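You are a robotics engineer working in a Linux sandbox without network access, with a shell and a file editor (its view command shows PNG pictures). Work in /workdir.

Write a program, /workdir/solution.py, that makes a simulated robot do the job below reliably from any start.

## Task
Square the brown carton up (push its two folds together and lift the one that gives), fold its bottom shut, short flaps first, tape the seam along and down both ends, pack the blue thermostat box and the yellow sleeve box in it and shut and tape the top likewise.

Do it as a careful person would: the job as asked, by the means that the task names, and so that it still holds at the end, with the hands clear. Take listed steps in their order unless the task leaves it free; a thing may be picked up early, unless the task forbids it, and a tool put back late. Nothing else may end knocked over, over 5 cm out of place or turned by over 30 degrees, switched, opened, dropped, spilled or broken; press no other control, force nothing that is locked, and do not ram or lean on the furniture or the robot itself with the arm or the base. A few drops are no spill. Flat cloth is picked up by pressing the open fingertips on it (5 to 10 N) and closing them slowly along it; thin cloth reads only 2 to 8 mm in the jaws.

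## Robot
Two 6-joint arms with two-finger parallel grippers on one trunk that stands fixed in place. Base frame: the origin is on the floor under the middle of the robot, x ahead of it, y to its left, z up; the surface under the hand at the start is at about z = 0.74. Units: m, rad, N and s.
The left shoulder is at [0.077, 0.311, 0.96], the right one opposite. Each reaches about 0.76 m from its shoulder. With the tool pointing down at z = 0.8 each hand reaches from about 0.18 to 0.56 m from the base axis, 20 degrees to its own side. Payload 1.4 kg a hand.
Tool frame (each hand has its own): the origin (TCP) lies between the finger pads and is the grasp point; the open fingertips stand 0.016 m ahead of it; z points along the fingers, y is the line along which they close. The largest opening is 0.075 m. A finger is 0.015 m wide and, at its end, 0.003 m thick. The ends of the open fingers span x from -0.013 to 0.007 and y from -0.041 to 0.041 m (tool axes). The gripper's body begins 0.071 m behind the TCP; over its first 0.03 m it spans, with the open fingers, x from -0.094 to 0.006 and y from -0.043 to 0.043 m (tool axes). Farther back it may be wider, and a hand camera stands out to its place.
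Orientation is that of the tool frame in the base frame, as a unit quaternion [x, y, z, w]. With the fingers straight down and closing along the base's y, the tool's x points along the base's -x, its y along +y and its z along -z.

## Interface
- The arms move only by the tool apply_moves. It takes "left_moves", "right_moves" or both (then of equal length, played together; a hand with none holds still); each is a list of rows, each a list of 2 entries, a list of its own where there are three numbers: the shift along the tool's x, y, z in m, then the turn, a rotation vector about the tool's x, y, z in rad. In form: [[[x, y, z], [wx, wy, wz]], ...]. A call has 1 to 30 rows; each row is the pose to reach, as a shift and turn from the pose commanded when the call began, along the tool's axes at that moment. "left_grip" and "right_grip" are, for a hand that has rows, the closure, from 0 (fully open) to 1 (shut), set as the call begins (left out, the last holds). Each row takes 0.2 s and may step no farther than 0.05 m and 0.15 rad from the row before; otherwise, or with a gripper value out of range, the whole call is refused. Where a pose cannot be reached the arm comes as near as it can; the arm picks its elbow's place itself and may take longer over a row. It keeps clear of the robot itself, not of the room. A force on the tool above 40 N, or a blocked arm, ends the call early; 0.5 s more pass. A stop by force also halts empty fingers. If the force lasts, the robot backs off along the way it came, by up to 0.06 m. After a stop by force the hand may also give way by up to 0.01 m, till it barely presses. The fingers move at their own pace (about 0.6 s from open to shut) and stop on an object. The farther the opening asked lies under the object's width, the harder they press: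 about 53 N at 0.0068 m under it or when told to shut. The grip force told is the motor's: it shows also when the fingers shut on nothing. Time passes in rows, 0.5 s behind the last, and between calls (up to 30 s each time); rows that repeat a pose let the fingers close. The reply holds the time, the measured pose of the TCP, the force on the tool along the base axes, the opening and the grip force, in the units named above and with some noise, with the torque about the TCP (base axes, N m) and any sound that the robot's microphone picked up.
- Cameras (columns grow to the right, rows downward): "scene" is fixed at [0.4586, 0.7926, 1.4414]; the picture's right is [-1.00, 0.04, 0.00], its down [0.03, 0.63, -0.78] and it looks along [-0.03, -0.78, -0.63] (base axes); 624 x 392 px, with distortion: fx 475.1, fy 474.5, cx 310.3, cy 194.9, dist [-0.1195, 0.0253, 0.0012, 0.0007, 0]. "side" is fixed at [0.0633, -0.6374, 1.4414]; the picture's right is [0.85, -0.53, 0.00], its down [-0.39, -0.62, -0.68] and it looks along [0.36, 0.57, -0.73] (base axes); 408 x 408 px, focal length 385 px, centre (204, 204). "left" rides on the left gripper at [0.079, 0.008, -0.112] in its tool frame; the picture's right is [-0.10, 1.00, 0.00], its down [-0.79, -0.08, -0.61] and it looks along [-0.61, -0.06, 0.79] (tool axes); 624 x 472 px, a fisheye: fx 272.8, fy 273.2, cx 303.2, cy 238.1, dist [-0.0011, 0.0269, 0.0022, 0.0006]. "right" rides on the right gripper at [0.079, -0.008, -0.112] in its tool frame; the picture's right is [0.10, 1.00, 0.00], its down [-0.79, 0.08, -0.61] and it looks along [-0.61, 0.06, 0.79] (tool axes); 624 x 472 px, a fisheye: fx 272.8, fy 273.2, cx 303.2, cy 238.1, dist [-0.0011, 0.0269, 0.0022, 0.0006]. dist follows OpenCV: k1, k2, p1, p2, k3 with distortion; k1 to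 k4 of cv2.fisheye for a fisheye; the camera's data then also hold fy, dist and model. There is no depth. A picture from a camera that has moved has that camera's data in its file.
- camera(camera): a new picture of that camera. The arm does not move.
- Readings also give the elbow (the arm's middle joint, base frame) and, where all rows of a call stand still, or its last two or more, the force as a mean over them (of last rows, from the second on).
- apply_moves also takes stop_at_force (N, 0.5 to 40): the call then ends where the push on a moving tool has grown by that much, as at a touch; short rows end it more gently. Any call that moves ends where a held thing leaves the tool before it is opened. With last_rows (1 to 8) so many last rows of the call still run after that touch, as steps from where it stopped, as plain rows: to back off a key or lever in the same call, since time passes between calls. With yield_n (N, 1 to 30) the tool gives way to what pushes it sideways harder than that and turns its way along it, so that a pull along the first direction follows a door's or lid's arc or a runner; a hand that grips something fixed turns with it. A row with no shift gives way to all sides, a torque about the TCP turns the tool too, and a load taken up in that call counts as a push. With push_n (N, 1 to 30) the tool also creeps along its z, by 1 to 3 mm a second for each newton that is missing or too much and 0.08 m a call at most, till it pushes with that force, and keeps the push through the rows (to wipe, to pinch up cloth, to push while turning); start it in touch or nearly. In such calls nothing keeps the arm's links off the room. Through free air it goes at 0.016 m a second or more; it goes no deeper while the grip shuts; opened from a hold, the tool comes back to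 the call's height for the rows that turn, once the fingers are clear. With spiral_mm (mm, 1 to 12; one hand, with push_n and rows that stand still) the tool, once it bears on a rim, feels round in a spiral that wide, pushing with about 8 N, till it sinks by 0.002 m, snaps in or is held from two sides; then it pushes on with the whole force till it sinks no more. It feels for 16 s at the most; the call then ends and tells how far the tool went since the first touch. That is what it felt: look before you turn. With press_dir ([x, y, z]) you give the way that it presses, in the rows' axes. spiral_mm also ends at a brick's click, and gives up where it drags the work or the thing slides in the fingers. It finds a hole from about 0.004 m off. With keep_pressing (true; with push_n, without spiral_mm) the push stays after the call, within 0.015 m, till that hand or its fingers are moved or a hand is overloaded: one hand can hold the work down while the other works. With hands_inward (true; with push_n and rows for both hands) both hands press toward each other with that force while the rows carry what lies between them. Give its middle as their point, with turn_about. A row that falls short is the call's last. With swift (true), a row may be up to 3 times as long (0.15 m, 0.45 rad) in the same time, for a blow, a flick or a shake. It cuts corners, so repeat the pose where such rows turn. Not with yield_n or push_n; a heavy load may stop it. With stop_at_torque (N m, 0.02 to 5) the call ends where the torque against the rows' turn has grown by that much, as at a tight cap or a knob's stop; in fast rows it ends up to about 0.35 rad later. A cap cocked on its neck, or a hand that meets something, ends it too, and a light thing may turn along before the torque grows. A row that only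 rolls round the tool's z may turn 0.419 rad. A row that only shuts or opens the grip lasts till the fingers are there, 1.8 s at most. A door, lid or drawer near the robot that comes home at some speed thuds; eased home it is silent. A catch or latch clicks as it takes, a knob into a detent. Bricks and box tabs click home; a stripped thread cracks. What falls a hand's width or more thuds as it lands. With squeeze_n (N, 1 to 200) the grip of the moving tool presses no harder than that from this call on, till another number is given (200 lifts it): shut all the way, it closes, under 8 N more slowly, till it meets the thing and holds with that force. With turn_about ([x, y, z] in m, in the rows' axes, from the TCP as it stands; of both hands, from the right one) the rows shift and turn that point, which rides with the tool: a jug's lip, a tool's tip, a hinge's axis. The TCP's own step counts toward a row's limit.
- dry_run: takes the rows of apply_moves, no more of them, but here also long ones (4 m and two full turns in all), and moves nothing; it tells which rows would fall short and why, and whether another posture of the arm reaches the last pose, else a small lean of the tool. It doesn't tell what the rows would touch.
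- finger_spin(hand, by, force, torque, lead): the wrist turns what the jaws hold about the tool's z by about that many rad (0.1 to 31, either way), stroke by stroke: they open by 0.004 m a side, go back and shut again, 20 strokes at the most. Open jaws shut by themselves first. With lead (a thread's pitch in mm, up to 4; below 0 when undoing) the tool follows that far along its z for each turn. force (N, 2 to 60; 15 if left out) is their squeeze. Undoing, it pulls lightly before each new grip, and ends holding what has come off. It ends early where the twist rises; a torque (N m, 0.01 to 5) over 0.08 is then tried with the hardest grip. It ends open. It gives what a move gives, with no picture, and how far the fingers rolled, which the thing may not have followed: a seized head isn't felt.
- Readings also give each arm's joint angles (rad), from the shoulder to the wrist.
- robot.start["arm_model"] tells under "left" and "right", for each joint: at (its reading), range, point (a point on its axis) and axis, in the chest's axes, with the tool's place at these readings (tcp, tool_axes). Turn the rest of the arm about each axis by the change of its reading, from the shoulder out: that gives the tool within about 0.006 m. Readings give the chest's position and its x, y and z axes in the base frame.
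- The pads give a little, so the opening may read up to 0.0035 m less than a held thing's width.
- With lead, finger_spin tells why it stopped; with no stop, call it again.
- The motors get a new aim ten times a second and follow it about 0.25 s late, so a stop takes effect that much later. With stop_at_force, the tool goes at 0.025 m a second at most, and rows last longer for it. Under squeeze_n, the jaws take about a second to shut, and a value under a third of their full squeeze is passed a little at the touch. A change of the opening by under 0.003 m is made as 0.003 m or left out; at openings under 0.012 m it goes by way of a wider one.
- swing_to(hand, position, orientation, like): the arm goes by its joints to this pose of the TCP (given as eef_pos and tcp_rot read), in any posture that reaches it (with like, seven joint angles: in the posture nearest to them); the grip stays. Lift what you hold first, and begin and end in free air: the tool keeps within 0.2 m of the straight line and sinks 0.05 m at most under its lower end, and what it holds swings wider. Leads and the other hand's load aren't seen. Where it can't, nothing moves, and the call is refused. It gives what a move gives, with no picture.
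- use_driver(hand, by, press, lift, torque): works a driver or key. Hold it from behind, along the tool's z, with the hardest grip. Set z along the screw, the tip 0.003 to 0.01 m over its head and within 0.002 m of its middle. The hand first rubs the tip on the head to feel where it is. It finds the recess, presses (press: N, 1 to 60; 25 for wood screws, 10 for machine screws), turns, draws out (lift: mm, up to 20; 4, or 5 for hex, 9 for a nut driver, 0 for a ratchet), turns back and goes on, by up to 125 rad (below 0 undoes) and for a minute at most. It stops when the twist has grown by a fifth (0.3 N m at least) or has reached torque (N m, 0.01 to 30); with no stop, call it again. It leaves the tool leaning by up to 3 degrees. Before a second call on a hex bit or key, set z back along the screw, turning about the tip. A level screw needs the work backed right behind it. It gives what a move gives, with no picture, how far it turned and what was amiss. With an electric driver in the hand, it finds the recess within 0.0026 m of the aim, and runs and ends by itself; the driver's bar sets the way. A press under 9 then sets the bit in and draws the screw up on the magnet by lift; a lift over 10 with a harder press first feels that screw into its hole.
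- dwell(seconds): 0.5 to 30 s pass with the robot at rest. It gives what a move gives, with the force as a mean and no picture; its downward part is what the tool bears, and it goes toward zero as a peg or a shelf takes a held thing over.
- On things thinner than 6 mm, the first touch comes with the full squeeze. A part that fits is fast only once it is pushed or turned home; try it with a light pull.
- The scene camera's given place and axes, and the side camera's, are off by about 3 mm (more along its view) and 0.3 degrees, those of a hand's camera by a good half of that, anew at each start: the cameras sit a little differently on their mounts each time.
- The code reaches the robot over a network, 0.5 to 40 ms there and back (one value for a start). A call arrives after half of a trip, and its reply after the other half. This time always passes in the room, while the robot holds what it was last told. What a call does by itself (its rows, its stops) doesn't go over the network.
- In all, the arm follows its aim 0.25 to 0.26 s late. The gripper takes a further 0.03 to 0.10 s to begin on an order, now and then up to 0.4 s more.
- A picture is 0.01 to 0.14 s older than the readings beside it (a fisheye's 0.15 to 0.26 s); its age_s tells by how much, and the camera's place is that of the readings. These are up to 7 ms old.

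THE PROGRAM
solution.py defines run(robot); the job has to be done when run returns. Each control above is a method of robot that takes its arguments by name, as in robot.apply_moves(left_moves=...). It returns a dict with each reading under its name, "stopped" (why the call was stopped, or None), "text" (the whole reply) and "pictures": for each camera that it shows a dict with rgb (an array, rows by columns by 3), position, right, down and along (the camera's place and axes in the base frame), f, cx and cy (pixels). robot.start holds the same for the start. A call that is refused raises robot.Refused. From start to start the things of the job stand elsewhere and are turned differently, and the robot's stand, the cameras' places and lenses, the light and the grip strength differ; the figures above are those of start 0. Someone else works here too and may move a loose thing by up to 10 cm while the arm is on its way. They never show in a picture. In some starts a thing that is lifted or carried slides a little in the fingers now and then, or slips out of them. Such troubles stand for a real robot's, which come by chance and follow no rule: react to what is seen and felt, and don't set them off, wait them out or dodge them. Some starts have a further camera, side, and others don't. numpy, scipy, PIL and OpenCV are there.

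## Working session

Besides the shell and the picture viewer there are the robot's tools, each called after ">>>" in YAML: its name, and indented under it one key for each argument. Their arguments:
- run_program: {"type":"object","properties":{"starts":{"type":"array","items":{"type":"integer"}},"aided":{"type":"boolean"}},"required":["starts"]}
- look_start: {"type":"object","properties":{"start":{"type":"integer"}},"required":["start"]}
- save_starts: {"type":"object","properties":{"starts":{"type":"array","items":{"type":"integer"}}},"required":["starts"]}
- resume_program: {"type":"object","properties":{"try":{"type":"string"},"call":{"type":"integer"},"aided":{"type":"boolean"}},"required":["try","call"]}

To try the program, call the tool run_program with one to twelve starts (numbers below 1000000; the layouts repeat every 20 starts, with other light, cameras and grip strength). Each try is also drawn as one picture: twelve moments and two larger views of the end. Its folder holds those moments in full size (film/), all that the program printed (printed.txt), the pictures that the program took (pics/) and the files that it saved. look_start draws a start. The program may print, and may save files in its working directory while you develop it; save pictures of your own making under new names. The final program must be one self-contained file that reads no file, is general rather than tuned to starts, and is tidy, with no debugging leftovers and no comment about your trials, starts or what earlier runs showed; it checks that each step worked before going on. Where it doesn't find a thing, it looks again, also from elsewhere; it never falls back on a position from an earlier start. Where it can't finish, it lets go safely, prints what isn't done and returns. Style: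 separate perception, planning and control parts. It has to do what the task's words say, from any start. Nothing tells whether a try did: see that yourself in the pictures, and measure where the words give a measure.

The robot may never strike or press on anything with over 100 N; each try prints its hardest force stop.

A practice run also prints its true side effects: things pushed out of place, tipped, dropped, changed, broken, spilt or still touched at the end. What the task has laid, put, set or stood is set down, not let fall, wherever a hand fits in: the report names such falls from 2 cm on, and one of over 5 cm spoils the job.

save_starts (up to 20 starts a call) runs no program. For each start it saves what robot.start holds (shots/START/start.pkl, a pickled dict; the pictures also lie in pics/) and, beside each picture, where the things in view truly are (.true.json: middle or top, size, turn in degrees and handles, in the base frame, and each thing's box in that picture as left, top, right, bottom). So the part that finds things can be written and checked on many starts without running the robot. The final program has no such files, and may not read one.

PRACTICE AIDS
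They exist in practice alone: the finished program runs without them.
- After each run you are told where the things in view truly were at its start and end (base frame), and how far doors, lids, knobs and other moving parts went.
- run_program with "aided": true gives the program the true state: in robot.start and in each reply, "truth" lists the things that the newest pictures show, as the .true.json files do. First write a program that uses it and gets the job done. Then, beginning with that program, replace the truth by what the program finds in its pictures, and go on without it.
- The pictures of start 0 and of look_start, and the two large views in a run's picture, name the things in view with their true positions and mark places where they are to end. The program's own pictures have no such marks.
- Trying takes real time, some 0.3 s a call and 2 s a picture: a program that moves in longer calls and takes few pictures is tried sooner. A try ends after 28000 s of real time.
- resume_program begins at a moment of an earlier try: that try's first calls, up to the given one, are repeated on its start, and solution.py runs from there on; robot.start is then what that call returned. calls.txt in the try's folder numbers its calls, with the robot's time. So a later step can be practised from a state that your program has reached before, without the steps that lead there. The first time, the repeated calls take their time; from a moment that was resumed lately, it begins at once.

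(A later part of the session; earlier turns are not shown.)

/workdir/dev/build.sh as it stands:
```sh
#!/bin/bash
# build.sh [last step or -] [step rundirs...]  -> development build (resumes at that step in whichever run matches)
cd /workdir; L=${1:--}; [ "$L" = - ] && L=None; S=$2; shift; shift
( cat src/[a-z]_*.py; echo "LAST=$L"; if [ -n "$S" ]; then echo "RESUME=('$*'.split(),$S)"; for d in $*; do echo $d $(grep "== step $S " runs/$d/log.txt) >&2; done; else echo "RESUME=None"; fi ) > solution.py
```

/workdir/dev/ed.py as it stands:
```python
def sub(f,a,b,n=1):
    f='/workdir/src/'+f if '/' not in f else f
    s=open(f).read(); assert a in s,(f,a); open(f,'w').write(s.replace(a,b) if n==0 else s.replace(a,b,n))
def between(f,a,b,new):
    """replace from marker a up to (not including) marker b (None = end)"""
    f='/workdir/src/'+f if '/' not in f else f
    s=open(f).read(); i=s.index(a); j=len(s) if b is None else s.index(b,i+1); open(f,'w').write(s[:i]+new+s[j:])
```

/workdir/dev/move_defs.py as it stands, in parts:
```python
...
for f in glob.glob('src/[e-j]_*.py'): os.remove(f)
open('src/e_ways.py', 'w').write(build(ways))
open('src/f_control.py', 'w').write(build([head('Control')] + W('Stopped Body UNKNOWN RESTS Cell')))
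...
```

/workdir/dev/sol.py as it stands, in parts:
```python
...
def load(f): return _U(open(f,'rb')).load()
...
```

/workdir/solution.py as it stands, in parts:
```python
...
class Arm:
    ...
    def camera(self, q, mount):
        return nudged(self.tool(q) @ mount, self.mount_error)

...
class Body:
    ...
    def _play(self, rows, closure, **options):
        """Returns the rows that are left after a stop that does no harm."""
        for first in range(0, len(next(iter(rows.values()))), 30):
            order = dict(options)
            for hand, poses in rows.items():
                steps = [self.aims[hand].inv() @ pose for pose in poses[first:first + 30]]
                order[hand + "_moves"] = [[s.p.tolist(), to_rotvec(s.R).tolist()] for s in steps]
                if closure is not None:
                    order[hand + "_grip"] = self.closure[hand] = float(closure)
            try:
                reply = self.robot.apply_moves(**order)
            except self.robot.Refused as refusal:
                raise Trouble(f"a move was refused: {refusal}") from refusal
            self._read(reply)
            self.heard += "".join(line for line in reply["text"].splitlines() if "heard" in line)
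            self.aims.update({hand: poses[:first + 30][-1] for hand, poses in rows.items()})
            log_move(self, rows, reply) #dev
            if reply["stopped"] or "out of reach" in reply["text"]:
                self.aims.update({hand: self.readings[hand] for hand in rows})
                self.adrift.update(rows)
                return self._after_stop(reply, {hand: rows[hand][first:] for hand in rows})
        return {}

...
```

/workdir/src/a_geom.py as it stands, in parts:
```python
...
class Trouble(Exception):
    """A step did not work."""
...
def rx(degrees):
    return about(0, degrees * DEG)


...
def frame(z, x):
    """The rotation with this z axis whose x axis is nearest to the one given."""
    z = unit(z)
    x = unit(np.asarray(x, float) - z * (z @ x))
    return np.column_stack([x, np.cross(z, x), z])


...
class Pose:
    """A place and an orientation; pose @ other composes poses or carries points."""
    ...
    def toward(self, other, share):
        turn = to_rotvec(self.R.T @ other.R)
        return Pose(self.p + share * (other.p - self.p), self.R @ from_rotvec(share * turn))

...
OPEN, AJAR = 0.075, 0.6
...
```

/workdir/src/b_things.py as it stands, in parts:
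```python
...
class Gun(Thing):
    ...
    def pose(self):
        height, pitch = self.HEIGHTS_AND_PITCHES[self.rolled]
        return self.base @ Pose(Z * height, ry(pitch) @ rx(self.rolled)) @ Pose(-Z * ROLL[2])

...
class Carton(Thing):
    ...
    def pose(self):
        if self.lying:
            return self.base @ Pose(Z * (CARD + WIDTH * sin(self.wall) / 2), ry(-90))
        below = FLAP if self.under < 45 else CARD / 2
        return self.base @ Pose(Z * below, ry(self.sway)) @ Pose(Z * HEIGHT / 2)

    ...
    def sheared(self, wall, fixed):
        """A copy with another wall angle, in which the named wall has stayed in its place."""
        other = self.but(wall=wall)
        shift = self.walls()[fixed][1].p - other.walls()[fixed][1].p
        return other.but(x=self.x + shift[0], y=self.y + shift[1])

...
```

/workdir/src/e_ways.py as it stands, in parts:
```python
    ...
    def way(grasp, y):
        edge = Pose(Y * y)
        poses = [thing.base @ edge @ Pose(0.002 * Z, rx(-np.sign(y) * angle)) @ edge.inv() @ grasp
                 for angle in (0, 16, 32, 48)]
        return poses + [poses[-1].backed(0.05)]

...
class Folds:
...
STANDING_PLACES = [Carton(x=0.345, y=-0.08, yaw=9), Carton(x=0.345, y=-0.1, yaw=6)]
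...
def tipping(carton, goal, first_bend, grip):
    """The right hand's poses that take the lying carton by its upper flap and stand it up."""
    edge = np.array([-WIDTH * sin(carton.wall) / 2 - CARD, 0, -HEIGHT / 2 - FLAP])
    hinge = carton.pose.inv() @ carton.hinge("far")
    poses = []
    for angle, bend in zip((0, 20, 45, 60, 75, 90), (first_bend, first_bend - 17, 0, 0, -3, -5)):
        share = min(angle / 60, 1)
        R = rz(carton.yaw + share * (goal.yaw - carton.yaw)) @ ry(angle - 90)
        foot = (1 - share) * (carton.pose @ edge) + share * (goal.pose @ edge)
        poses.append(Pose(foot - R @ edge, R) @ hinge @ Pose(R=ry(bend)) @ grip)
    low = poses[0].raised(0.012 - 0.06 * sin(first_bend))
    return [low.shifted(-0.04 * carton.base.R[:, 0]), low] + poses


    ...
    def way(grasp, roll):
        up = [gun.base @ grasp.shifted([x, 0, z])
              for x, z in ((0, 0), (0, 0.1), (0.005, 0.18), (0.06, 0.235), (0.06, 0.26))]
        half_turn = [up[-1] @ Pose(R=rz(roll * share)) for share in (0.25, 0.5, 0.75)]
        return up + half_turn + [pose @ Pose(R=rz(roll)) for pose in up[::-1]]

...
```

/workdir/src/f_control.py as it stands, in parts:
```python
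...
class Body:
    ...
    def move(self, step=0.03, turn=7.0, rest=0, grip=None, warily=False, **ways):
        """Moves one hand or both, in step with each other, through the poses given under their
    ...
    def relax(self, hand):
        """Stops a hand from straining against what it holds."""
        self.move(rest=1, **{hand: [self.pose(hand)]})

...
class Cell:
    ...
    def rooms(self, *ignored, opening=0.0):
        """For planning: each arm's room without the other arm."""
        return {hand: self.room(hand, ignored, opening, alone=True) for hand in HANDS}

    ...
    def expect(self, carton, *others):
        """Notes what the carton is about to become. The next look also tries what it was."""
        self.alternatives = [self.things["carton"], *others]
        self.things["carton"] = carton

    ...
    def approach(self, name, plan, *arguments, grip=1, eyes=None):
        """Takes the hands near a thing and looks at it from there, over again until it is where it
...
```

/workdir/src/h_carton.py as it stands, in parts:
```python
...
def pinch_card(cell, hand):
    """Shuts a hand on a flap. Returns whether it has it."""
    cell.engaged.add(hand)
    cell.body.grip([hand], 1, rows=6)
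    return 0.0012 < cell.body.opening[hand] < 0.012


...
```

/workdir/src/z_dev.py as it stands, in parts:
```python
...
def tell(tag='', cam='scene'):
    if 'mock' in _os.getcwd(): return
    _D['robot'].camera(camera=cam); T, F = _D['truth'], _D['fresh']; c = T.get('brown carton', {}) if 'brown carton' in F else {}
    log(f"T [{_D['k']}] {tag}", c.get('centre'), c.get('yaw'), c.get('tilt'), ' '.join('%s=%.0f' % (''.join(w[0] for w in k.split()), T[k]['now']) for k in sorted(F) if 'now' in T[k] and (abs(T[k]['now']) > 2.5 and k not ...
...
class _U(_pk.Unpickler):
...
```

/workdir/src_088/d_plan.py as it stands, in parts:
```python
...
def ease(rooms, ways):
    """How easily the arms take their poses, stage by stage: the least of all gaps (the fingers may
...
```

View /workdir/v/a.png

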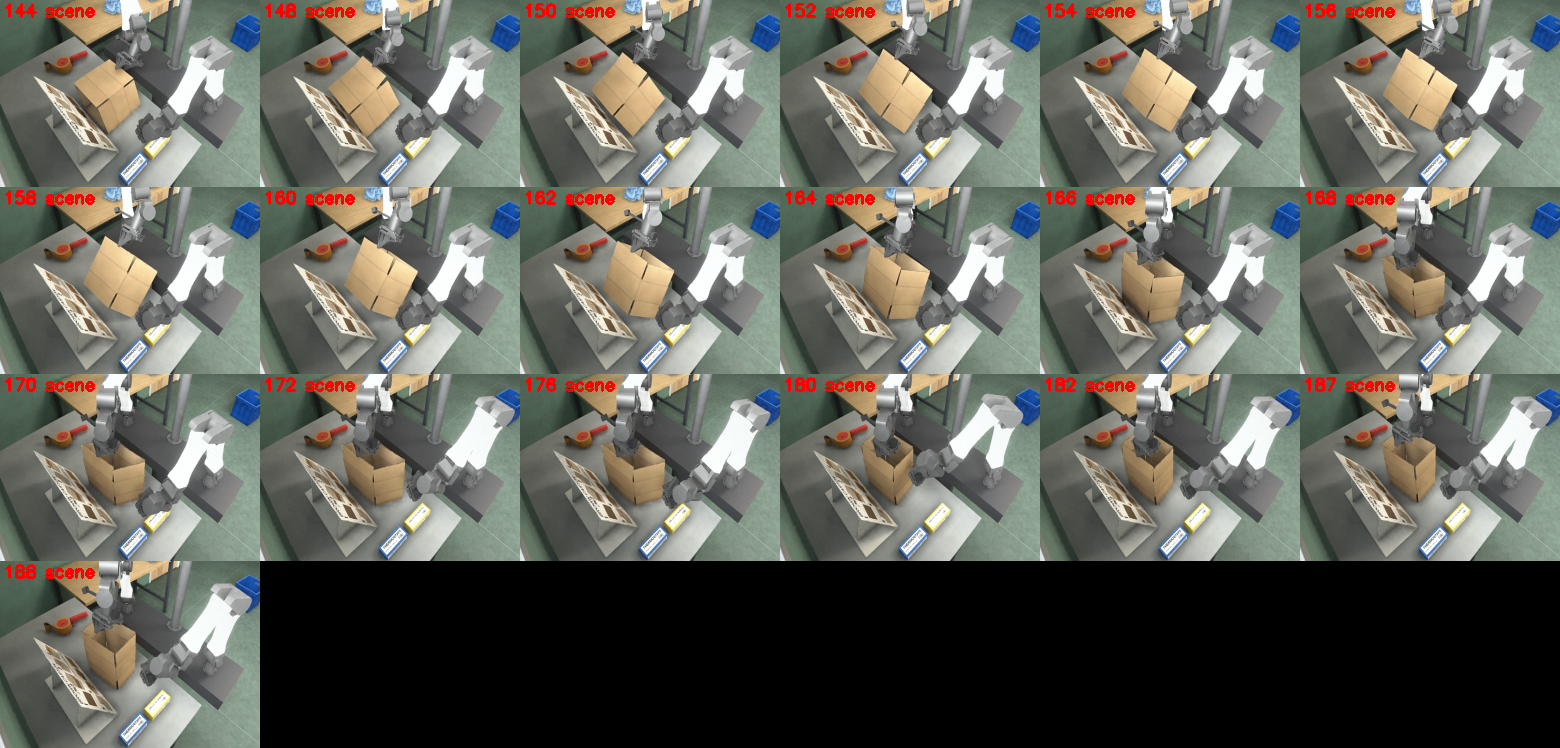

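```bash
cd /workdir && sed -n 100,135p runs/103_start4004/calls.txt | tr '\n' ';' | sed 's/apply_moves/m/g;s/camera/c/g'; ls runs/103_start4004/film | tr '\n' ' '; cat > dev/probe_truth.py <<'E'
def run(robot):
    r = robot.camera(camera='scene'); robot.camera(camera='right'); robot.camera(camera='left')
    try: robot.camera(camera='side')
    except Exception: pass
    s = robot.start
    print(s['right_eef_pos'], s['right_gripper_width'], s['right_wrist_force'])
    raise SystemExit('probe only')
E
cp dev/probe_truth.py solution.py; dev/sheet runs/103_start4004 132 150
```

```text
100 172.6 s m;101 174.2 s m;102 174.2 s c;103 174.3 s c;104 174.3 s c;105 175.9 s m;106 177.3 s m;107 177.3 s c;108 177.4 s c;109 177.4 s c;110 178.9 s m;111 185.1 s m;112 189.0 s m;113 194.2 s m;114 194.2 s c;115 194.2 s c;116 194.3 s c;117 200.4 s m;118 200.4 s c;119 200.5 s c;120 203.0 s m;121 205.3 s m;122 207.5 s m;123 214.0 s m;124 215.2 s m;125 216.1 s m;126 218.5 s m;127 218.5 s c;128 218.6 s c;129 218.6 s c;130 220.3 s m;131 220.3 s c;132 220.3 s c;133 220.4 s c;134 223.7 s m;135 226.5 s m;00_0s.png 01_82s.png 02_140s.png 03_266s.png 04_353s.png 05_471s.png 06_551s.png 07_625s.png 08_690s.png 09_744s.png 10_779s.png 11_827s.png 9
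```

View /workdir/v/a.png

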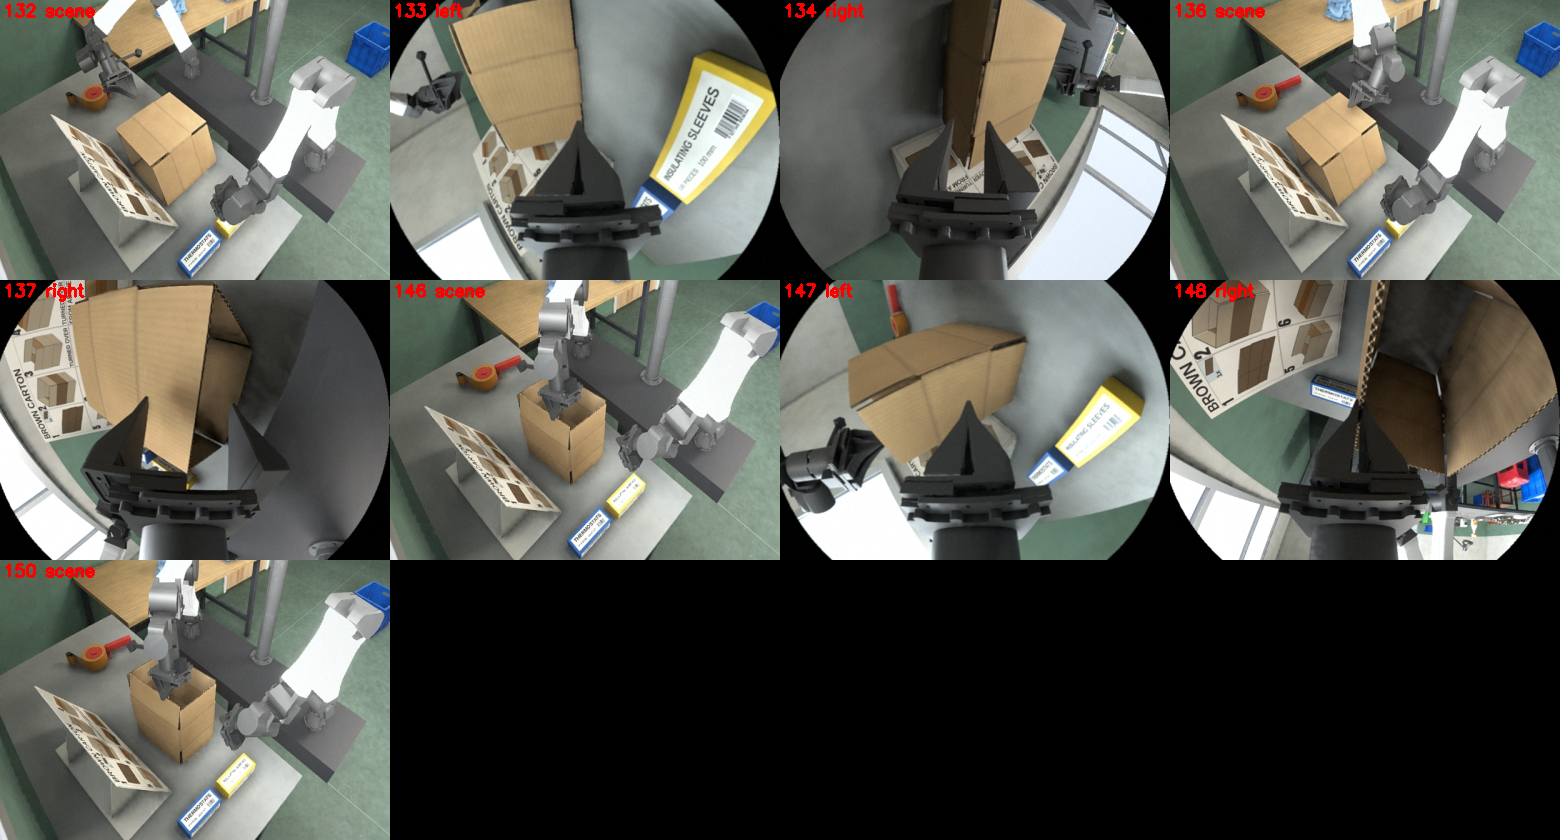

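>>> resume_program:
  try: "103_start4004"
  call: 121
  aided: true

```text
start 4004: the program crashed; ended at 206 s after 4 calls; force stops 0; side effects: carton back bottom is still touched; picture: runs/107_start4004/film.png
truly, at the start (base frame, m): brown carton middle [0.314, -0.172, 0.742], turned -84.0 degrees; blue thermostat box middle [0.305, 0.028, 0.76], turned -161.0 degrees; brown carton inside top [0.27, -0.177, 0.818], turned -84.0 degrees; yellow sleeve box middle [0.371, 0.174, 0.76], turned 172.0 degrees; brown carton back top flap middle [0.418, -0.312, 0.751], turned to 0.0 degrees (shut 90.0, open 0.0); brown carton back wall middle [0.33, -0.321, 0.751], turned to 178.0 degrees (shut 90.0, open 0.0); brown carton front top flap middle [0.403, -0.163, 0.742], turned to 0.0 degrees (shut 90.0, open 0.0); brown carton left top flap middle [0.396, -0.133, 0.748], turned to 0.0 degrees (shut 90.0, open 0.0); brown carton left wall middle [0.311, -0.142, 0.748], turned to 2.0 degrees (shut 90.0, open 0.0); brown carton right top flap middle [0.417, -0.342, 0.744], turned to -0.0 degrees (shut 90.0, open 0.0); brown carton right wall middle [0.333, -0.351, 0.744], turned to 2.0 degrees (shut 90.0, open 0.0); brown carton back bottom flap middle [0.241, -0.33, 0.751], turned to 0.0 degrees (shut 90.0, open 0.0); brown carton front bottom flap middle [0.226, -0.181, 0.742], turned to 0.0 degrees (shut 90.0, open 0.0); brown carton left bottom flap middle [0.227, -0.151, 0.748], turned to 0.0 degrees (shut 90.0, open 0.0); brown carton right bottom flap middle [0.248, -0.36, 0.744], turned to -0.0 degrees (shut 90.0, open 0.0); leaflet middle [0.586, -0.114, 0.873], turned -89.0 degrees
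truly, at the end (base frame, m): brown carton middle [0.34, -0.092, 0.755], turned -88.0 degrees; blue thermostat box middle [0.497, 0.2, 0.76], turned -180.0 degrees; yellow sleeve box middle [0.334, 0.204, 0.76], turned 180.0 degrees; brown carton back bottom flap middle [0.27, -0.149, 0.908], turned to -0.5 degrees (shut 90.0, open 0.0); brown carton back wall middle [0.358, -0.146, 0.898], turned to 111.4 degrees (shut 90.0, open 0.0); brown carton left bottom flap middle [0.261, -0.015, 0.836], turned to 0.0 degrees (shut 90.0, open 0.0); brown carton left wall middle [0.346, -0.012, 0.827], turned to 68.6 degrees (shut 90.0, open 0.0); brown carton right bottom flap middle [0.268, -0.229, 0.835], turned to -0.0 degrees (shut 90.0, open 0.0); brown carton left top flap middle [0.43, -0.01, 0.818], turned to 0.4 degrees (shut 90.0, open 0.0); brown carton front bottom flap middle [0.252, -0.095, 0.765], turned to 0.6 degrees (shut 90.0, open 0.0); brown carton right wall middle [0.353, -0.226, 0.826], turned to 68.6 degrees (shut 90.0, open 0.0); brown carton back top flap middle [0.446, -0.143, 0.888], turned to 0.0 degrees (shut 90.0, open 0.0); brown carton right top flap middle [0.437, -0.223, 0.816], turned to 0.0 degrees (shut 90.0, open 0.0); brown carton front top flap middle [0.429, -0.089, 0.746], turned to 0.4 degrees (shut 90.0, open 0.0); leaflet middle [0.586, -0.114, 0.873], turned -89.0 degrees
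truly, parts that move: brown carton back top flap turns from 90 (shut) to 0 (open) degrees: 0 at the start, 0 to 0 on the way, 0 at the end; brown carton back wall turns from 90 (shut) to 0 (open) degrees: 178 at the start, 48.8 to 178 on the way, 111.4 at the end; brown carton front top flap turns from 90 (shut) to 0 (open) degrees: 0 at the start, -0.1 to 0.4 on the way, 0.4 at the end; brown carton left top flap turns from 90 (shut) to 0 (open) degrees: 0 at the start, 0 to 0.5 on the way, 0.4 at the end; brown carton left wall turns from 90 (shut) to 0 (open) degrees: 2 at the start, 2 to 131.2 on the way, 68.6 at the end; brown carton right top flap turns from 90 (shut) to 0 (open) degrees: -0 at the start, -0 to -0 on the way, 0 at the end; brown carton right wall turns from 90 (shut) to 0 (open) degrees: 2 at the start, 2 to 131.2 on the way, 68.6 at the end; brown carton back bottom flap turns from 90 (shut) to 0 (open) degrees: 0 at the start, -0.5 to 0 on the way, -0.5 at the end
[0.2646, -0.1201, 0.9234] 0.0745 [1.0, 0.6, -3.6]
probe only
```

>>> resume_program:
  try: "103_start4004"
  call: 122
  aided: true

```text
start 4004: the program crashed; ended at 208 s after 4 calls; force stops 0; side effects: carton back bottom is still touched; picture: runs/108_start4004/film.png
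truly, at the start (base frame, m): brown carton middle [0.314, -0.172, 0.742], turned -84.0 degrees; blue thermostat box middle [0.305, 0.028, 0.76], turned -161.0 degrees; brown carton inside top [0.27, -0.177, 0.818], turned -84.0 degrees; yellow sleeve box middle [0.371, 0.174, 0.76], turned 172.0 degrees; brown carton back top flap middle [0.418, -0.312, 0.751], turned to 0.0 degrees (shut 90.0, open 0.0); brown carton back wall middle [0.33, -0.321, 0.751], turned to 178.0 degrees (shut 90.0, open 0.0); brown carton front top flap middle [0.403, -0.163, 0.742], turned to 0.0 degrees (shut 90.0, open 0.0); brown carton left top flap middle [0.396, -0.133, 0.748], turned to 0.0 degrees (shut 90.0, open 0.0); brown carton left wall middle [0.311, -0.142, 0.748], turned to 2.0 degrees (shut 90.0, open 0.0); brown carton right top flap middle [0.417, -0.342, 0.744], turned to -0.0 degrees (shut 90.0, open 0.0); brown carton right wall middle [0.333, -0.351, 0.744], turned to 2.0 degrees (shut 90.0, open 0.0); brown carton back bottom flap middle [0.241, -0.33, 0.751], turned to 0.0 degrees (shut 90.0, open 0.0); brown carton front bottom flap middle [0.226, -0.181, 0.742], turned to 0.0 degrees (shut 90.0, open 0.0); brown carton left bottom flap middle [0.227, -0.151, 0.748], turned to 0.0 degrees (shut 90.0, open 0.0); brown carton right bottom flap middle [0.248, -0.36, 0.744], turned to -0.0 degrees (shut 90.0, open 0.0); leaflet middle [0.586, -0.114, 0.873], turned -89.0 degrees
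truly, at the end (base frame, m): brown carton middle [0.356, -0.059, 0.749], turned -92.0 degrees; blue thermostat box middle [0.497, 0.2, 0.76], turned -180.0 degrees; brown carton inside top [0.32, -0.058, 0.83], turned -92.0 degrees; yellow sleeve box middle [0.334, 0.204, 0.76], turned 180.0 degrees; brown carton back bottom flap middle [0.292, -0.152, 0.904], turned to -45.0 degrees (shut 90.0, open 0.0); brown carton back wall middle [0.366, -0.154, 0.869], turned to 129.5 degrees (shut 90.0, open 0.0); brown carton left wall middle [0.364, 0.0, 0.81], turned to 50.5 degrees (shut 90.0, open 0.0); brown carton left bottom flap middle [0.28, 0.002, 0.819], turned to 0.0 degrees (shut 90.0, open 0.0); brown carton right bottom flap middle [0.274, -0.211, 0.818], turned to -0.0 degrees (shut 90.0, open 0.0); brown carton left top flap middle [0.449, -0.002, 0.801], turned to -1.0 degrees (shut 90.0, open 0.0); brown carton right wall middle [0.358, -0.213, 0.809], turned to 50.5 degrees (shut 90.0, open 0.0); brown carton front bottom flap middle [0.268, -0.057, 0.759], turned to 0.5 degrees (shut 90.0, open 0.0); brown carton back top flap middle [0.455, -0.157, 0.859], turned to 0.0 degrees (shut 90.0, open 0.0); brown carton front top flap middle [0.445, -0.062, 0.743], turned to 5.0 degrees (shut 90.0, open 0.0); brown carton right top flap middle [0.443, -0.215, 0.8], turned to 1.2 degrees (shut 90.0, open 0.0); leaflet middle [0.588, -0.114, 0.873], turned -90.0 degrees
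truly, parts that move: brown carton back top flap turns from 90 (shut) to 0 (open) degrees: 0 at the start, 0 to 0 on the way, 0 at the end; brown carton back wall turns from 90 (shut) to 0 (open) degrees: 178 at the start, 111.6 to 178 on the way, 129.5 at the end; brown carton front top flap turns from 90 (shut) to 0 (open) degrees: 0 at the start, 0 to 5 on the way, 5 at the end; brown carton left top flap turns from 90 (shut) to 0 (open) degrees: 0 at the start, -1 to 0.4 on the way, -1 at the end; brown carton left wall turns from 90 (shut) to 0 (open) degrees: 2 at the start, 2 to 68.4 on the way, 50.5 at the end; brown carton right top flap turns from 90 (shut) to 0 (open) degrees: -0 at the start, -0 to 1.2 on the way, 1.2 at the end; brown carton right wall turns from 90 (shut) to 0 (open) degrees: 2 at the start, 2 to 68.4 on the way, 50.5 at the end; brown carton back bottom flap turns from 90 (shut) to 0 (open) degrees: 0 at the start, -45 to 0 on the way, -45 at the end
[0.2691, -0.1207, 0.9286] 0.0029 [-1.0, -2.2, -0.9]
probe only
```

```bash
cd /workdir && python - <<'E'
import cv2,glob,numpy as np
rows=[np.hstack([cv2.resize(cv2.imread(f),(400,290)) for f in sorted(glob.glob(d+'/pics/*.png'))[-4:]]) for d in ('runs/107_start4004','runs/108_start4004')]
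cv2.imwrite('v/a.png',np.vstack(rows))
E
```

```text
(no output)
```

View /workdir/v/a.png

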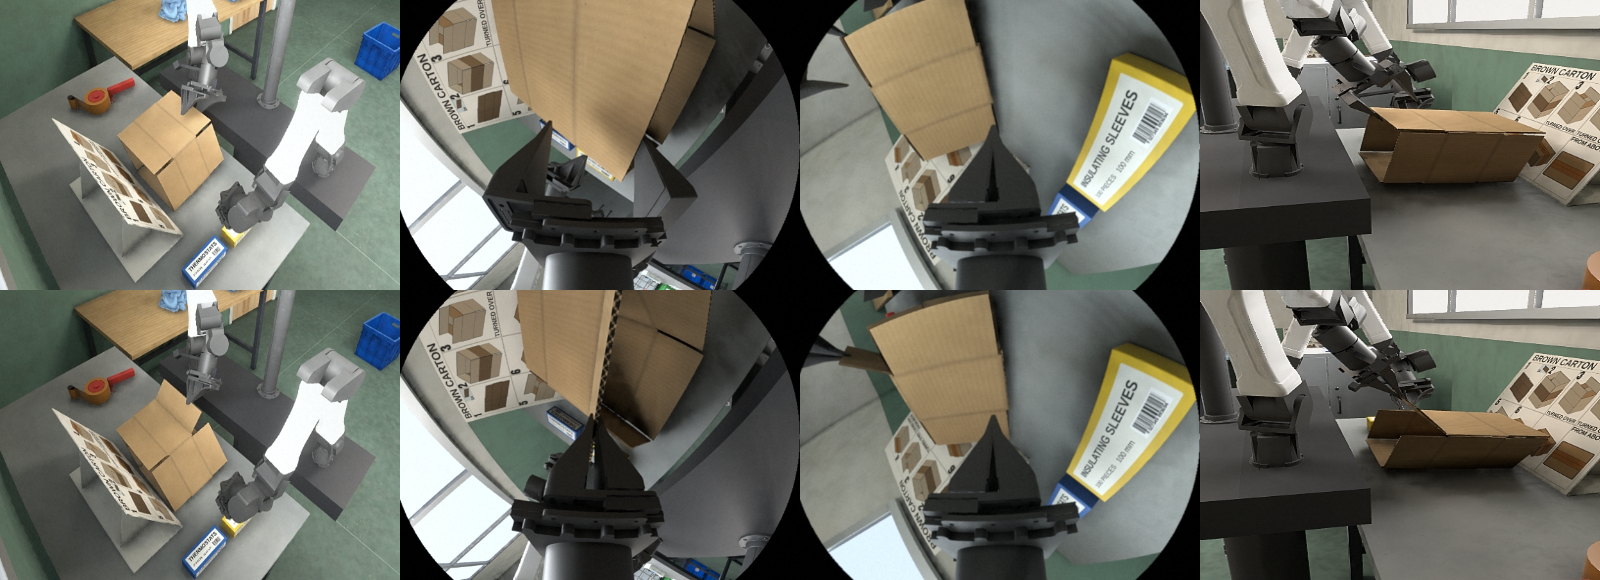

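```bash
cd /workdir && grep -n "^def choose" -A22 src/d_plan.py; grep -n "^def ease" -A25 src/d_plan.py; mkdir -p /tmp/mock && cd /tmp/mock && cat > t.py <<'E'
import glob,os,sys
exec(''.join(open(f).read() for f in sorted(glob.glob('/workdir/src/[a-z]_*.py'))))
for d in ('105_start4004','102_start3024','102_start3032','102_start3025','094_start2018','102_start3033','102_start3030','102_start3026'):
    cell,k,T=_U(open('/workdir/runs/%s/step6.pkl'%d,'rb')).load()
    c=cell.things['carton']; print(d,'%.3f %.3f %.0f %.0f'%(c.x,c.y,c.yaw,c.wall))
    wide, shut = cell.rooms("carton", opening=OPEN), cell.rooms("carton")
    goal=STANDING_PLACES[0].sheared(c.wall,'far')
    for b in (20,32,38,45,55):
        res=[]
        for skew,along,side in product((-45,-30,-15,0,15,30,45,60),(-.035,0,.035,.07),(-1,1)):
            w=tipping(c,goal,b,Pose([0, along, 0.06], rx(skew) @ frame(-Z, side * Y)))
            res.append((round(ease(wide,{'right':w[:3]}),3),round(ease(wide,{'right':w[1:3]}),3),skew,along,side))
        print('  ',b,sorted(res)[::-1][:4])
E
python t.py
```

```text
62:def choose(options, rate, what, enough=0.02, least=-0.007):
63-    """The first option that rates high enough, or else the best. The arms' spheres are a little
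64-    larger than the arms, so a slight overlap will do at a pinch."""
65-    best, best_rating = None, least
66-    for option in options:
67-        rating = rate(option)
68-        if rating > best_rating:
69-            best, best_rating = option, rating
70-        if rating >= enough:
71-            break
72-    if best is None:
73-        raise Trouble(f"the arms have no room to {what}")
74-    log("choose", what, best if isinstance(best, tuple) and np.isscalar(best[0]) else "", round(best_rating, 3)) #dev
75-    return best
76-
77-
78-def sample_routes(knots, count):
79-    """Evenly spread joint angles (routes, count, 6) along routes (routes, knots, 6)."""
80-    legs = np.abs(np.diff(knots, axis=1)).max(axis=-1) + 1e-6
81-    marks = np.cumsum(legs, axis=1) - legs
82-    along = np.linspace(0, 1, count)[None] * legs.sum(axis=1)[:, None]
83-    shares = np.clip((along[:, :, None] - marks[:, None]) / legs[:, None], 0, 1)
84-    return knots[:, :1] + shares @ np.diff(knots, axis=1)
50:def ease(rooms, ways):
51-    """How easily the arms take their poses, stage by stage: the least of all gaps (the fingers may
52-    touch the table) and of the joints' margins, counted as gaps."""
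53-    q = {hand: np.array([rooms[hand].arm.joints(pose) for pose in ways[hand]]) for hand in ways}
54-    margin = min(rooms[hand].arm.margin(q[hand]).min() for hand in ways)
55-    worst = min(np.interp(margin, (-1, -0.12, 0.05, 1), (-0.03, 0, 0.005, 0.1)),
56-                *[rooms[hand].gap(q[hand], TABLE - 0.025).min() for hand in ways])
57-    if len(ways) == 2:
58-        worst = min(worst, rooms["left"].gap_to(q["left"], rooms["right"], q["right"]).min())
59-    return worst
60-
61-
62-def choose(options, rate, what, enough=0.02, least=-0.007):
63-    """The first option that rates high enough, or else the best. The arms' spheres are a little
64-    larger than the arms, so a slight overlap will do at a pinch."""
65-    best, best_rating = None, least
66-    for option in options:
67-        rating = rate(option)
68-        if rating > best_rating:
69-            best, best_rating = option, rating
70-        if rating >= enough:
71-            break
72-    if best is None:
73-        raise Trouble(f"the arms have no room to {what}")
74-    log("choose", what, best if isinstance(best, tuple) and np.isscalar(best[0]) else "", round(best_rating, 3)) #dev
75-    return best
105_start4004 0.351 -0.147 1 66
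   20 [(-0.01, -0.004, -45, -0.035, 1), (-0.01, -0.005, -45, 0.07, 1), (-0.01, -0.005, -45, 0.035, 1), (-0.01, -0.005, -45, 0, 1)]
   32 [(-0.005, 0.003, 0, 0.07, -1), (-0.006, 0.002, 15, 0.07, -1), (-0.006, 0.002, 0, 0.035, -1), (-0.007, 0.004, -15, 0.07, -1)]
   38 [(-0.0, 0.011, 15, 0.07, -1), (0.0, 0.011, 0, 0.07, -1), (-0.001, 0.012, -15, 0.07, -1), (-0.001, 0.01, 15, 0.035, -1)]
   45 [(0.005, 0.019, -15, 0.07, -1), (0.005, 0.019, -15, 0.035, -1), (0.004, 0.021, 0, 0.07, -1), (0.003, 0.021, 15, 0.07, -1)]
   55 [(0.012, 0.036, 0, 0.07, -1), (0.012, 0.032, -15, 0.07, -1), (0.012, 0.032, -15, 0.035, -1), (0.012, 0.032, -15, 0, -1)]
102_start3024 0.352 -0.114 -1 66
   20 [(-0.009, -0.005, -45, 0.07, 1), (-0.01, -0.003, -45, 0.035, 1), (-0.01, -0.003, -45, 0, 1), (-0.01, -0.004, -45, -0.035, 1)]
   32 [(-0.005, 0.003, 0, 0.07, -1), (-0.006, 0.003, 0, 0.035, -1), (-0.006, 0.002, 0, 0, -1), (-0.007, 0.005, -15, 0.07, -1)]
   38 [(0.0, 0.012, 0, 0.07, -1), (-0.0, 0.011, 0, 0.035, -1), (-0.001, 0.013, -15, 0.07, -1), (-0.001, 0.011, 15, 0.07, -1)]
   45 [(0.005, 0.022, 0, 0.07, -1), (0.005, 0.021, -15, 0.07, -1), (0.005, 0.02, -15, 0.035, -1), (0.004, 0.021, 15, 0.07, -1)]
   55 [(0.013, 0.035, -15, 0.07, -1), (0.012, 0.037, 0, 0.07, -1), (0.012, 0.036, 15, 0.07, -1), (0.012, 0.034, -15, 0.035, -1)]
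102_start3032 0.402 -0.114 -18 64
   20 [(0.022, 0.028, 0, 0.07, -1), (0.015, 0.036, 15, 0.07, -1), (0.011, 0.036, 30, 0.07, -1), (0.011, 0.028, 0, 0.035, -1)]
   32 [(0.028, 0.049, 0, 0.07, -1), (0.025, 0.035, -15, 0.035, -1), (0.023, 0.057, 15, 0.07, -1), (0.02, 0.05, 30, 0.07, -1)]
   38 [(0.034, 0.06, 0, 0.07, -1), (0.03, 0.063, 15, 0.07, -1), (0.03, 0.037, -15, 0.035, -1), (0.027, 0.054, 30, 0.07, -1)]
   45 [(0.043, 0.072, 0, 0.07, -1), (0.04, 0.071, 15, 0.07, -1), (0.037, 0.06, 30, 0.07, -1), (0.037, 0.037, -15, 0.035, -1)]
   55 [(0.059, 0.064, 0, 0.07, -1), (0.056, 0.086, 15, 0.07, -1), (0.053, 0.068, 30, 0.07, -1), (0.051, 0.069, 0, 0.035, -1)]
102_start3025 0.430 -0.119 -17 65
   20 [(0.033, 0.046, 30, 0.07, -1), (0.032, 0.041, 15, 0.035, -1), (0.032, 0.04, 15, 0.07, -1), (0.027, 0.027, -15, 0, -1)]
   32 [(0.05, 0.06, 15, 0.07, -1), (0.048, 0.053, 30, 0.07, -1), (0.047, 0.049, 0, 0.07, -1), (0.045, 0.049, 0, 0.035, -1)]
   38 [(0.058, 0.06, 0, 0.07, -1), (0.056, 0.071, 15, 0.07, -1), (0.053, 0.058, 30, 0.07, -1), (0.051, 0.06, 0, 0.035, -1)]
   45 [(0.068, 0.072, 0, 0.07, -1), (0.064, 0.084, 15, 0.07, -1), (0.062, 0.065, 30, 0.07, -1), (0.059, 0.073, 0, 0.035, -1)]
   55 [(0.08, 0.1, 15, 0.07, -1), (0.073, 0.073, 0, 0.035, -1), (0.071, 0.087, 15, 0.035, -1), (0.071, 0.075, 30, 0.07, -1)]
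094_start2018 0.417 -0.143 -2 63
   20 [(0.024, 0.026, -30, 0.035, -1), (0.024, 0.026, -30, 0, -1), (0.023, 0.026, -30, -0.035, -1), (0.019, 0.031, -15, 0.07, -1)]
   32 [(0.029, 0.04, -30, 0.07, -1), (0.028, 0.044, -30, 0.035, -1), (0.027, 0.033, -45, -0.035, -1), (0.026, 0.043, -30, 0, -1)]
   38 [(0.033, 0.037, -30, 0.07, -1), (0.032, 0.051, -30, 0.035, -1), (0.031, 0.052, -30, 0, -1), (0.03, 0.061, -15, 0.07, -1)]
   45 [(0.039, 0.072, -15, 0.07, -1), (0.039, 0.044, -30, 0.035, -1), (0.038, 0.072, 0, 0.07, -1), (0.038, 0.057, -30, 0, -1)]
   55 [(0.055, 0.071, 15, 0.07, -1), (0.054, 0.086, 0, 0.07, -1), (0.054, 0.057, -15, 0.07, -1), (0.053, 0.08, 0, 0.035, -1)]
102_start3033 0.422 -0.108 -9 66
   20 [(0.028, 0.028, -15, 0.07, -1), (0.027, 0.028, -15, 0.035, -1), (0.026, 0.033, 0, 0.07, -1), (0.023, 0.028, -15, 0, -1)]
   32 [(0.037, 0.048, -15, 0.07, -1), (0.031, 0.054, 0, 0.07, -1), (0.031, 0.048, -15, 0.035, -1), (0.028, 0.039, -30, -0.035, -1)]
   38 [(0.041, 0.054, -15, 0.07, -1), (0.037, 0.065, 0, 0.07, -1), (0.036, 0.058, -15, 0.035, -1), (0.034, 0.069, 15, 0.07, -1)]
   45 [(0.049, 0.049, -15, 0.07, -1), (0.046, 0.078, 0, 0.07, -1), (0.044, 0.059, -15, 0.035, -1), (0.043, 0.077, 15, 0.07, -1)]
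   55 [(0.061, 0.077, 0, 0.07, -1), (0.06, 0.089, 15, 0.07, -1), (0.058, 0.065, 30, 0.07, -1), (0.057, 0.083, 0, 0.035, -1)]
102_start3030 0.434 -0.129 -18 64
   20 [(0.035, 0.043, 15, 0.07, -1), (0.033, 0.04, 30, 0.07, -1), (0.03, 0.031, 0, 0.07, -1), (0.03, 0.031, 0, 0.035, -1)]
   32 [(0.05, 0.052, 0, 0.07, -1), (0.046, 0.063, 15, 0.07, -1), (0.044, 0.047, 30, 0.07, -1), (0.04, 0.053, 0, 0.035, -1)]
   38 [(0.056, 0.063, 0, 0.07, -1), (0.053, 0.074, 15, 0.07, -1), (0.051, 0.052, 30, 0.07, -1), (0.046, 0.064, 0, 0.035, -1)]
   45 [(0.065, 0.076, 0, 0.07, -1), (0.062, 0.085, 15, 0.07, -1), (0.056, 0.058, 30, 0.07, -1), (0.055, 0.077, 0, 0.035, -1)]
   55 [(0.078, 0.094, 15, 0.07, -1), (0.071, 0.075, 0, 0.035, -1), (0.07, 0.08, 15, 0.035, -1), (0.069, 0.069, 0, 0.07, -1)]
102_start3026 0.449 -0.115 -17 66
   20 [(0.048, 0.05, 30, 0.07, -1), (0.042, 0.051, 15, 0.035, -1), (0.041, 0.05, 15, 0.07, -1), (0.039, 0.043, 15, 0, -1)]
   32 [(0.062, 0.069, 15, 0.07, -1), (0.059, 0.068, 15, 0.035, -1), (0.056, 0.058, 30, 0.07, -1), (0.052, 0.056, 0, 0, -1)]
   38 [(0.073, 0.079, 15, 0.07, -1), (0.064, 0.074, 15, 0.035, -1), (0.063, 0.066, 0, 0.035, -1), (0.063, 0.065, 0, 0.07, -1)]
   45 [(0.082, 0.092, 15, 0.07, -1), (0.076, 0.079, 0, 0.035, -1), (0.075, 0.078, 0, 0.07, -1), (0.072, 0.081, 15, 0.035, -1)]
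   55 [(0.095, 0.1, 15, 0.07, -1), (0.086, 0.093, 15, 0.035, -1), (0.079, 0.079, 0, 0, -1), (0.076, 0.081, 30, 0.07, -1)]
```

```bash
cd /workdir && python - <<'E'
exec(open('dev/ed.py').read())
sub('e_ways.py','''    """The right hand's poses that take the lying carton by its upper flap and stand it up."""
''','''    """The right hand's poses that take the lying carton by its upper flap and stand it up. The flap
    keeps part of its first bend, so the hand stays that far ahead until the carton has tipped."""
''')
sub('e_ways.py','''    poses = []
    for angle, bend in zip((0, 20, 45, 60, 75, 90), (first_bend, first_bend - 17, 0, 0, -3, -5)):
''','''    poses, kept = [], first_bend - 30
    bends = (first_bend, first_bend - 17, kept, kept, kept / 2 - 3, -5)
    for angle, bend in zip((0, 20, 45, 60, 75, 90), bends):
''')
E
cat > src/x_exp.py <<'E'


def stand_up(cell):
    body = cell.body
    carton, (goal, way) = cell.approach("carton", plan_standing_up, grip=0)
    body.move(step=0.01, right=way[:2])
    tell('low')
    cell.engaged.add("right")
    body.move(step=0.01, grip=1, right=[way[2]])
    if not pinch_card(cell, "right"):
        raise Trouble("the upper flap is not between the fingers")
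    cell.expect(goal)
    tell('pinched', 'right'); tell('pinched')
    for a, b in zip(way[2:], way[3:]):
        for s in (.5, 1):
            body.move(step=0.012, turn=2.5, right=[a.toward(b, s)])
            tell('tip hand %.0f leaflet %.3f' % (np.degrees(np.arcsin(abs(np.hypot(*body.pose('right').R[:2, 1])))), _D['truth']['leaflet']['centre'][0]))
    body.relax("right")
    tell('stood')
E
dev/build.sh 7 6 105_start4004 102_start3024 094_start2024 102_start3026
```

```text
105_start4004 == step 6 stand_bottom_up at call 115 t=185 real=172
102_start3024 == step 6 stand_bottom_up at call 130 t=198 real=217
094_start2024 == step 6 stand_bottom_up at call 112 t=175 real=217
102_start3026 == step 6 stand_bottom_up at call 112 t=177 real=187
```

>>> resume_program:
  try: "105_start4004"
  call: 115
  aided: true

```text
start 4004: the program ran to its end; ended at 249 s after 66 calls; force stops 0; side effects: none; picture: runs/109_start4004/film.png
truly, at the start (base frame, m): brown carton middle [0.314, -0.172, 0.742], turned -84.0 degrees; blue thermostat box middle [0.305, 0.028, 0.76], turned -161.0 degrees; brown carton inside top [0.27, -0.177, 0.818], turned -84.0 degrees; yellow sleeve box middle [0.371, 0.174, 0.76], turned 172.0 degrees; brown carton back top flap middle [0.418, -0.312, 0.751], turned to 0.0 degrees (shut 90.0, open 0.0); brown carton back wall middle [0.33, -0.321, 0.751], turned to 178.0 degrees (shut 90.0, open 0.0); brown carton front top flap middle [0.403, -0.163, 0.742], turned to 0.0 degrees (shut 90.0, open 0.0); brown carton left top flap middle [0.396, -0.133, 0.748], turned to 0.0 degrees (shut 90.0, open 0.0); brown carton left wall middle [0.311, -0.142, 0.748], turned to 2.0 degrees (shut 90.0, open 0.0);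 brown carton right top flap middle [0.417, -0.342, 0.744], turned to -0.0 degrees (shut 90.0, open 0.0); brown carton right wall middle [0.333, -0.351, 0.744], turned to 2.0 degrees (shut 90.0, open 0.0); brown carton back bottom flap middle [0.241, -0.33, 0.751], turned to 0.0 degrees (shut 90.0, open 0.0); brown carton front bottom flap middle [0.226, -0.181, 0.742], turned to 0.0 degrees (shut 90.0, open 0.0); brown carton left bottom flap middle [0.227, -0.151, 0.748], turned to 0.0 degrees (shut 90.0, open 0.0); brown carton right bottom flap middle [0.248, -0.36, 0.744], turned to -0.0 degrees (shut 90.0, open 0.0); leaflet middle [0.586, -0.114, 0.873], turned -89.0 degrees
truly, at the end (base frame, m): brown carton middle [0.263, -0.073, 0.866], turned -81.0 degrees; blue thermostat box middle [0.496, 0.201, 0.76], turned -179.0 degrees; brown carton inside top [0.338, -0.06, 0.911], turned -81.0 degrees; yellow sleeve box middle [0.334, 0.204, 0.76], turned -180.0 degrees; brown carton back bottom flap middle [0.416, -0.067, 0.955], turned to 0.7 degrees (shut 90.0, open 0.0); brown carton left wall middle [0.322, 0.036, 0.866], turned to 82.6 degrees (shut 90.0, open 0.0); brown carton left bottom flap middle [0.322, 0.036, 0.951], turned to -1.5 degrees (shut 90.0, open 0.0); brown carton left top flap middle [0.322, 0.036, 0.782], turned to -1.4 degrees (shut 90.0, open 0.0); brown carton right bottom flap middle [0.357, -0.176, 0.951], turned to -1.5 degrees (shut 90.0, open 0.0); brown carton front bottom flap middle [0.263, -0.073, 0.955], turned to 0.5 degrees (shut 90.0, open 0.0); brown carton back wall middle [0.416, -0.067, 0.866], turned to 97.4 degrees (shut 90.0, open 0.0); brown carton right wall middle [0.357, -0.175, 0.866], turned to 82.6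 degrees (shut 90.0, open 0.0); brown carton front top flap middle [0.263, -0.073, 0.778], turned to 1.4 degrees (shut 90.0, open 0.0); brown carton back top flap middle [0.415, -0.067, 0.778], turned to 1.3 degrees (shut 90.0, open 0.0); leaflet middle [0.588, -0.114, 0.873], turned -90.0 degrees; brown carton right top flap middle [0.356, -0.175, 0.782], turned to 0.3 degrees (shut 90.0, open 0.0)
truly, parts that move: brown carton back top flap turns from 90 (shut) to 0 (open) degrees: 0 at the start, 0 to 6.5 on the way, 1.3 at the end; brown carton back wall turns from 90 (shut) to 0 (open) degrees: 178 at the start, 67.7 to 178 on the way, 97.4 at the end; brown carton front top flap turns from 90 (shut) to 0 (open) degrees: 0 at the start, 0 to 10.4 on the way, 1.4 at the end; brown carton left top flap turns from 90 (shut) to 0 (open) degrees: 0 at the start, -1.5 to 0.4 on the way, -1.4 at the end; brown carton left wall turns from 90 (shut) to 0 (open) degrees: 2 at the start, 2 to 112.3 on the way, 82.6 at the end; brown carton right top flap turns from 90 (shut) to 0 (open) degrees: -0 at the start, -0 to 2.3 on the way, 0.3 at the end; brown carton right wall turns from 90 (shut) to 0 (open) degrees: 2 at the start, 2 to 112.3 on the way, 82.6 at the end; brown carton back bottom flap turns from 90 (shut) to 0 (open) degrees: 0 at the start, -44.6 to 16.2 on the way, 0.7 at the end
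```

>>> resume_program:
  try: "102_start3024"
  call: 130
  aided: true

```text
start 3024: the program ran to its end; ended at 265 s after 70 calls; force stops 0; side effects: none; picture: runs/110_start3024/film.png
truly, at the start (base frame, m): brown carton middle [0.314, -0.172, 0.742], turned -84.0 degrees; blue thermostat box middle [0.305, 0.028, 0.76], turned -161.0 degrees; brown carton inside top [0.27, -0.177, 0.818], turned -84.0 degrees; yellow sleeve box middle [0.371, 0.174, 0.76], turned 172.0 degrees; brown carton left wall middle [0.311, -0.142, 0.748], turned to 2.0 degrees (shut 90.0, open 0.0); brown carton left top flap middle [0.396, -0.133, 0.748], turned to 0.0 degrees (shut 90.0, open 0.0); brown carton front top flap middle [0.403, -0.163, 0.742], turned to 0.0 degrees (shut 90.0, open 0.0); brown carton back wall middle [0.33, -0.321, 0.751], turned to 178.0 degrees (shut 90.0, open 0.0); brown carton left bottom flap middle [0.227, -0.151, 0.748], turned to 0.0 degrees (shut 90.0, open 0.0); brown carton front bottom flap middle [0.226, -0.181, 0.742], turned to 0.0 degrees (shut 90.0, open 0.0); brown carton back top flap middle [0.418, -0.312, 0.751], turned to 0.0 degrees (shut 90.0, open 0.0); brown carton right wall middle [0.333, -0.351, 0.744], turned to 2.0 degrees (shut 90.0, open 0.0); brown carton back bottom flap middle [0.241, -0.33, 0.751], turned to 0.0 degrees (shut 90.0, open 0.0); brown carton right top flap middle [0.417, -0.342, 0.744], turned to -0.0 degrees (shut 90.0, open 0.0); brown carton right bottom flap middle [0.248, -0.36, 0.744], turned to -0.0 degrees (shut 90.0, open 0.0); leaflet middle [0.586, -0.114, 0.873], turned -89.0 degrees
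truly, at the end (base frame, m): brown carton middle [0.274, -0.045, 0.866], turned -94.0 degrees; blue thermostat box middle [0.495, 0.203, 0.76], turned -180.0 degrees; brown carton inside top [0.35, -0.051, 0.911], turned -94.0 degrees; yellow sleeve box middle [0.334, 0.205, 0.76], turned -180.0 degrees; brown carton left bottom flap middle [0.357, 0.046, 0.951], turned to -1.4 degrees (shut 90.0, open 0.0); brown carton left wall middle [0.357, 0.045, 0.866], turned to 81.9 degrees (shut 90.0, open 0.0); brown carton back bottom flap middle [0.419, -0.077, 0.955], turned to 7.5 degrees (shut 90.0, open 0.0); brown carton front bottom flap middle [0.274, -0.046, 0.955], turned to 0.4 degrees (shut 90.0, open 0.0); brown carton left top flap middle [0.357, 0.046, 0.782], turned to -1.2 degrees (shut 90.0, open 0.0); brown carton right bottom flap middle [0.341, -0.169, 0.951], turned to -1.4 degrees (shut 90.0, open 0.0); brown carton back wall middle [0.424, -0.077, 0.866], turned to 98.1 degrees (shut 90.0, open 0.0); brown carton front top flap middle [0.274, -0.046, 0.778], turned to 0.1 degrees (shut 90.0, open 0.0); brown carton right wall middle [0.341, -0.168, 0.866], turned to 81.9 degrees (shut 90.0, open 0.0); brown carton back top flap middle [0.423, -0.077, 0.778], turned to 1.2 degrees (shut 90.0, open 0.0); leaflet middle [0.598, -0.117, 0.873], turned -92.0 degrees; brown carton right top flap middle [0.341, -0.169, 0.782], turned to -1.2 degrees (shut 90.0, open 0.0)
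truly, parts that move: brown carton left wall turns from 90 (shut) to 0 (open) degrees: 2 at the start, 2 to 132 on the way, 81.9 at the end; brown carton left top flap turns from 90 (shut) to 0 (open) degrees: 0 at the start, -1.5 to 0.5 on the way, -1.2 at the end; brown carton front top flap turns from 90 (shut) to 0 (open) degrees: 0 at the start, -0.1 to 5 on the way, 0.1 at the end; brown carton back wall turns from 90 (shut) to 0 (open) degrees: 178 at the start, 48 to 178 on the way, 98.1 at the end; brown carton left bottom flap turns from 90 (shut) to 0 (open) degrees: 0 at the start, -6.6 to 0 on the way, -1.4 at the end; brown carton front bottom flap turns from 90 (shut) to 0 (open) degrees: 0 at the start, 0 to 0.4 on the way, 0.4 at the end; brown carton back top flap turns from 90 (shut) to 0 (open) degrees: 0 at the start, 0 to 11.1 on the way, 1.2 at the end; brown carton right wall turns from 90 (shut) to 0 (open) degrees: 2 at the start, 2 to 132 on the way, 81.9 at the end
```

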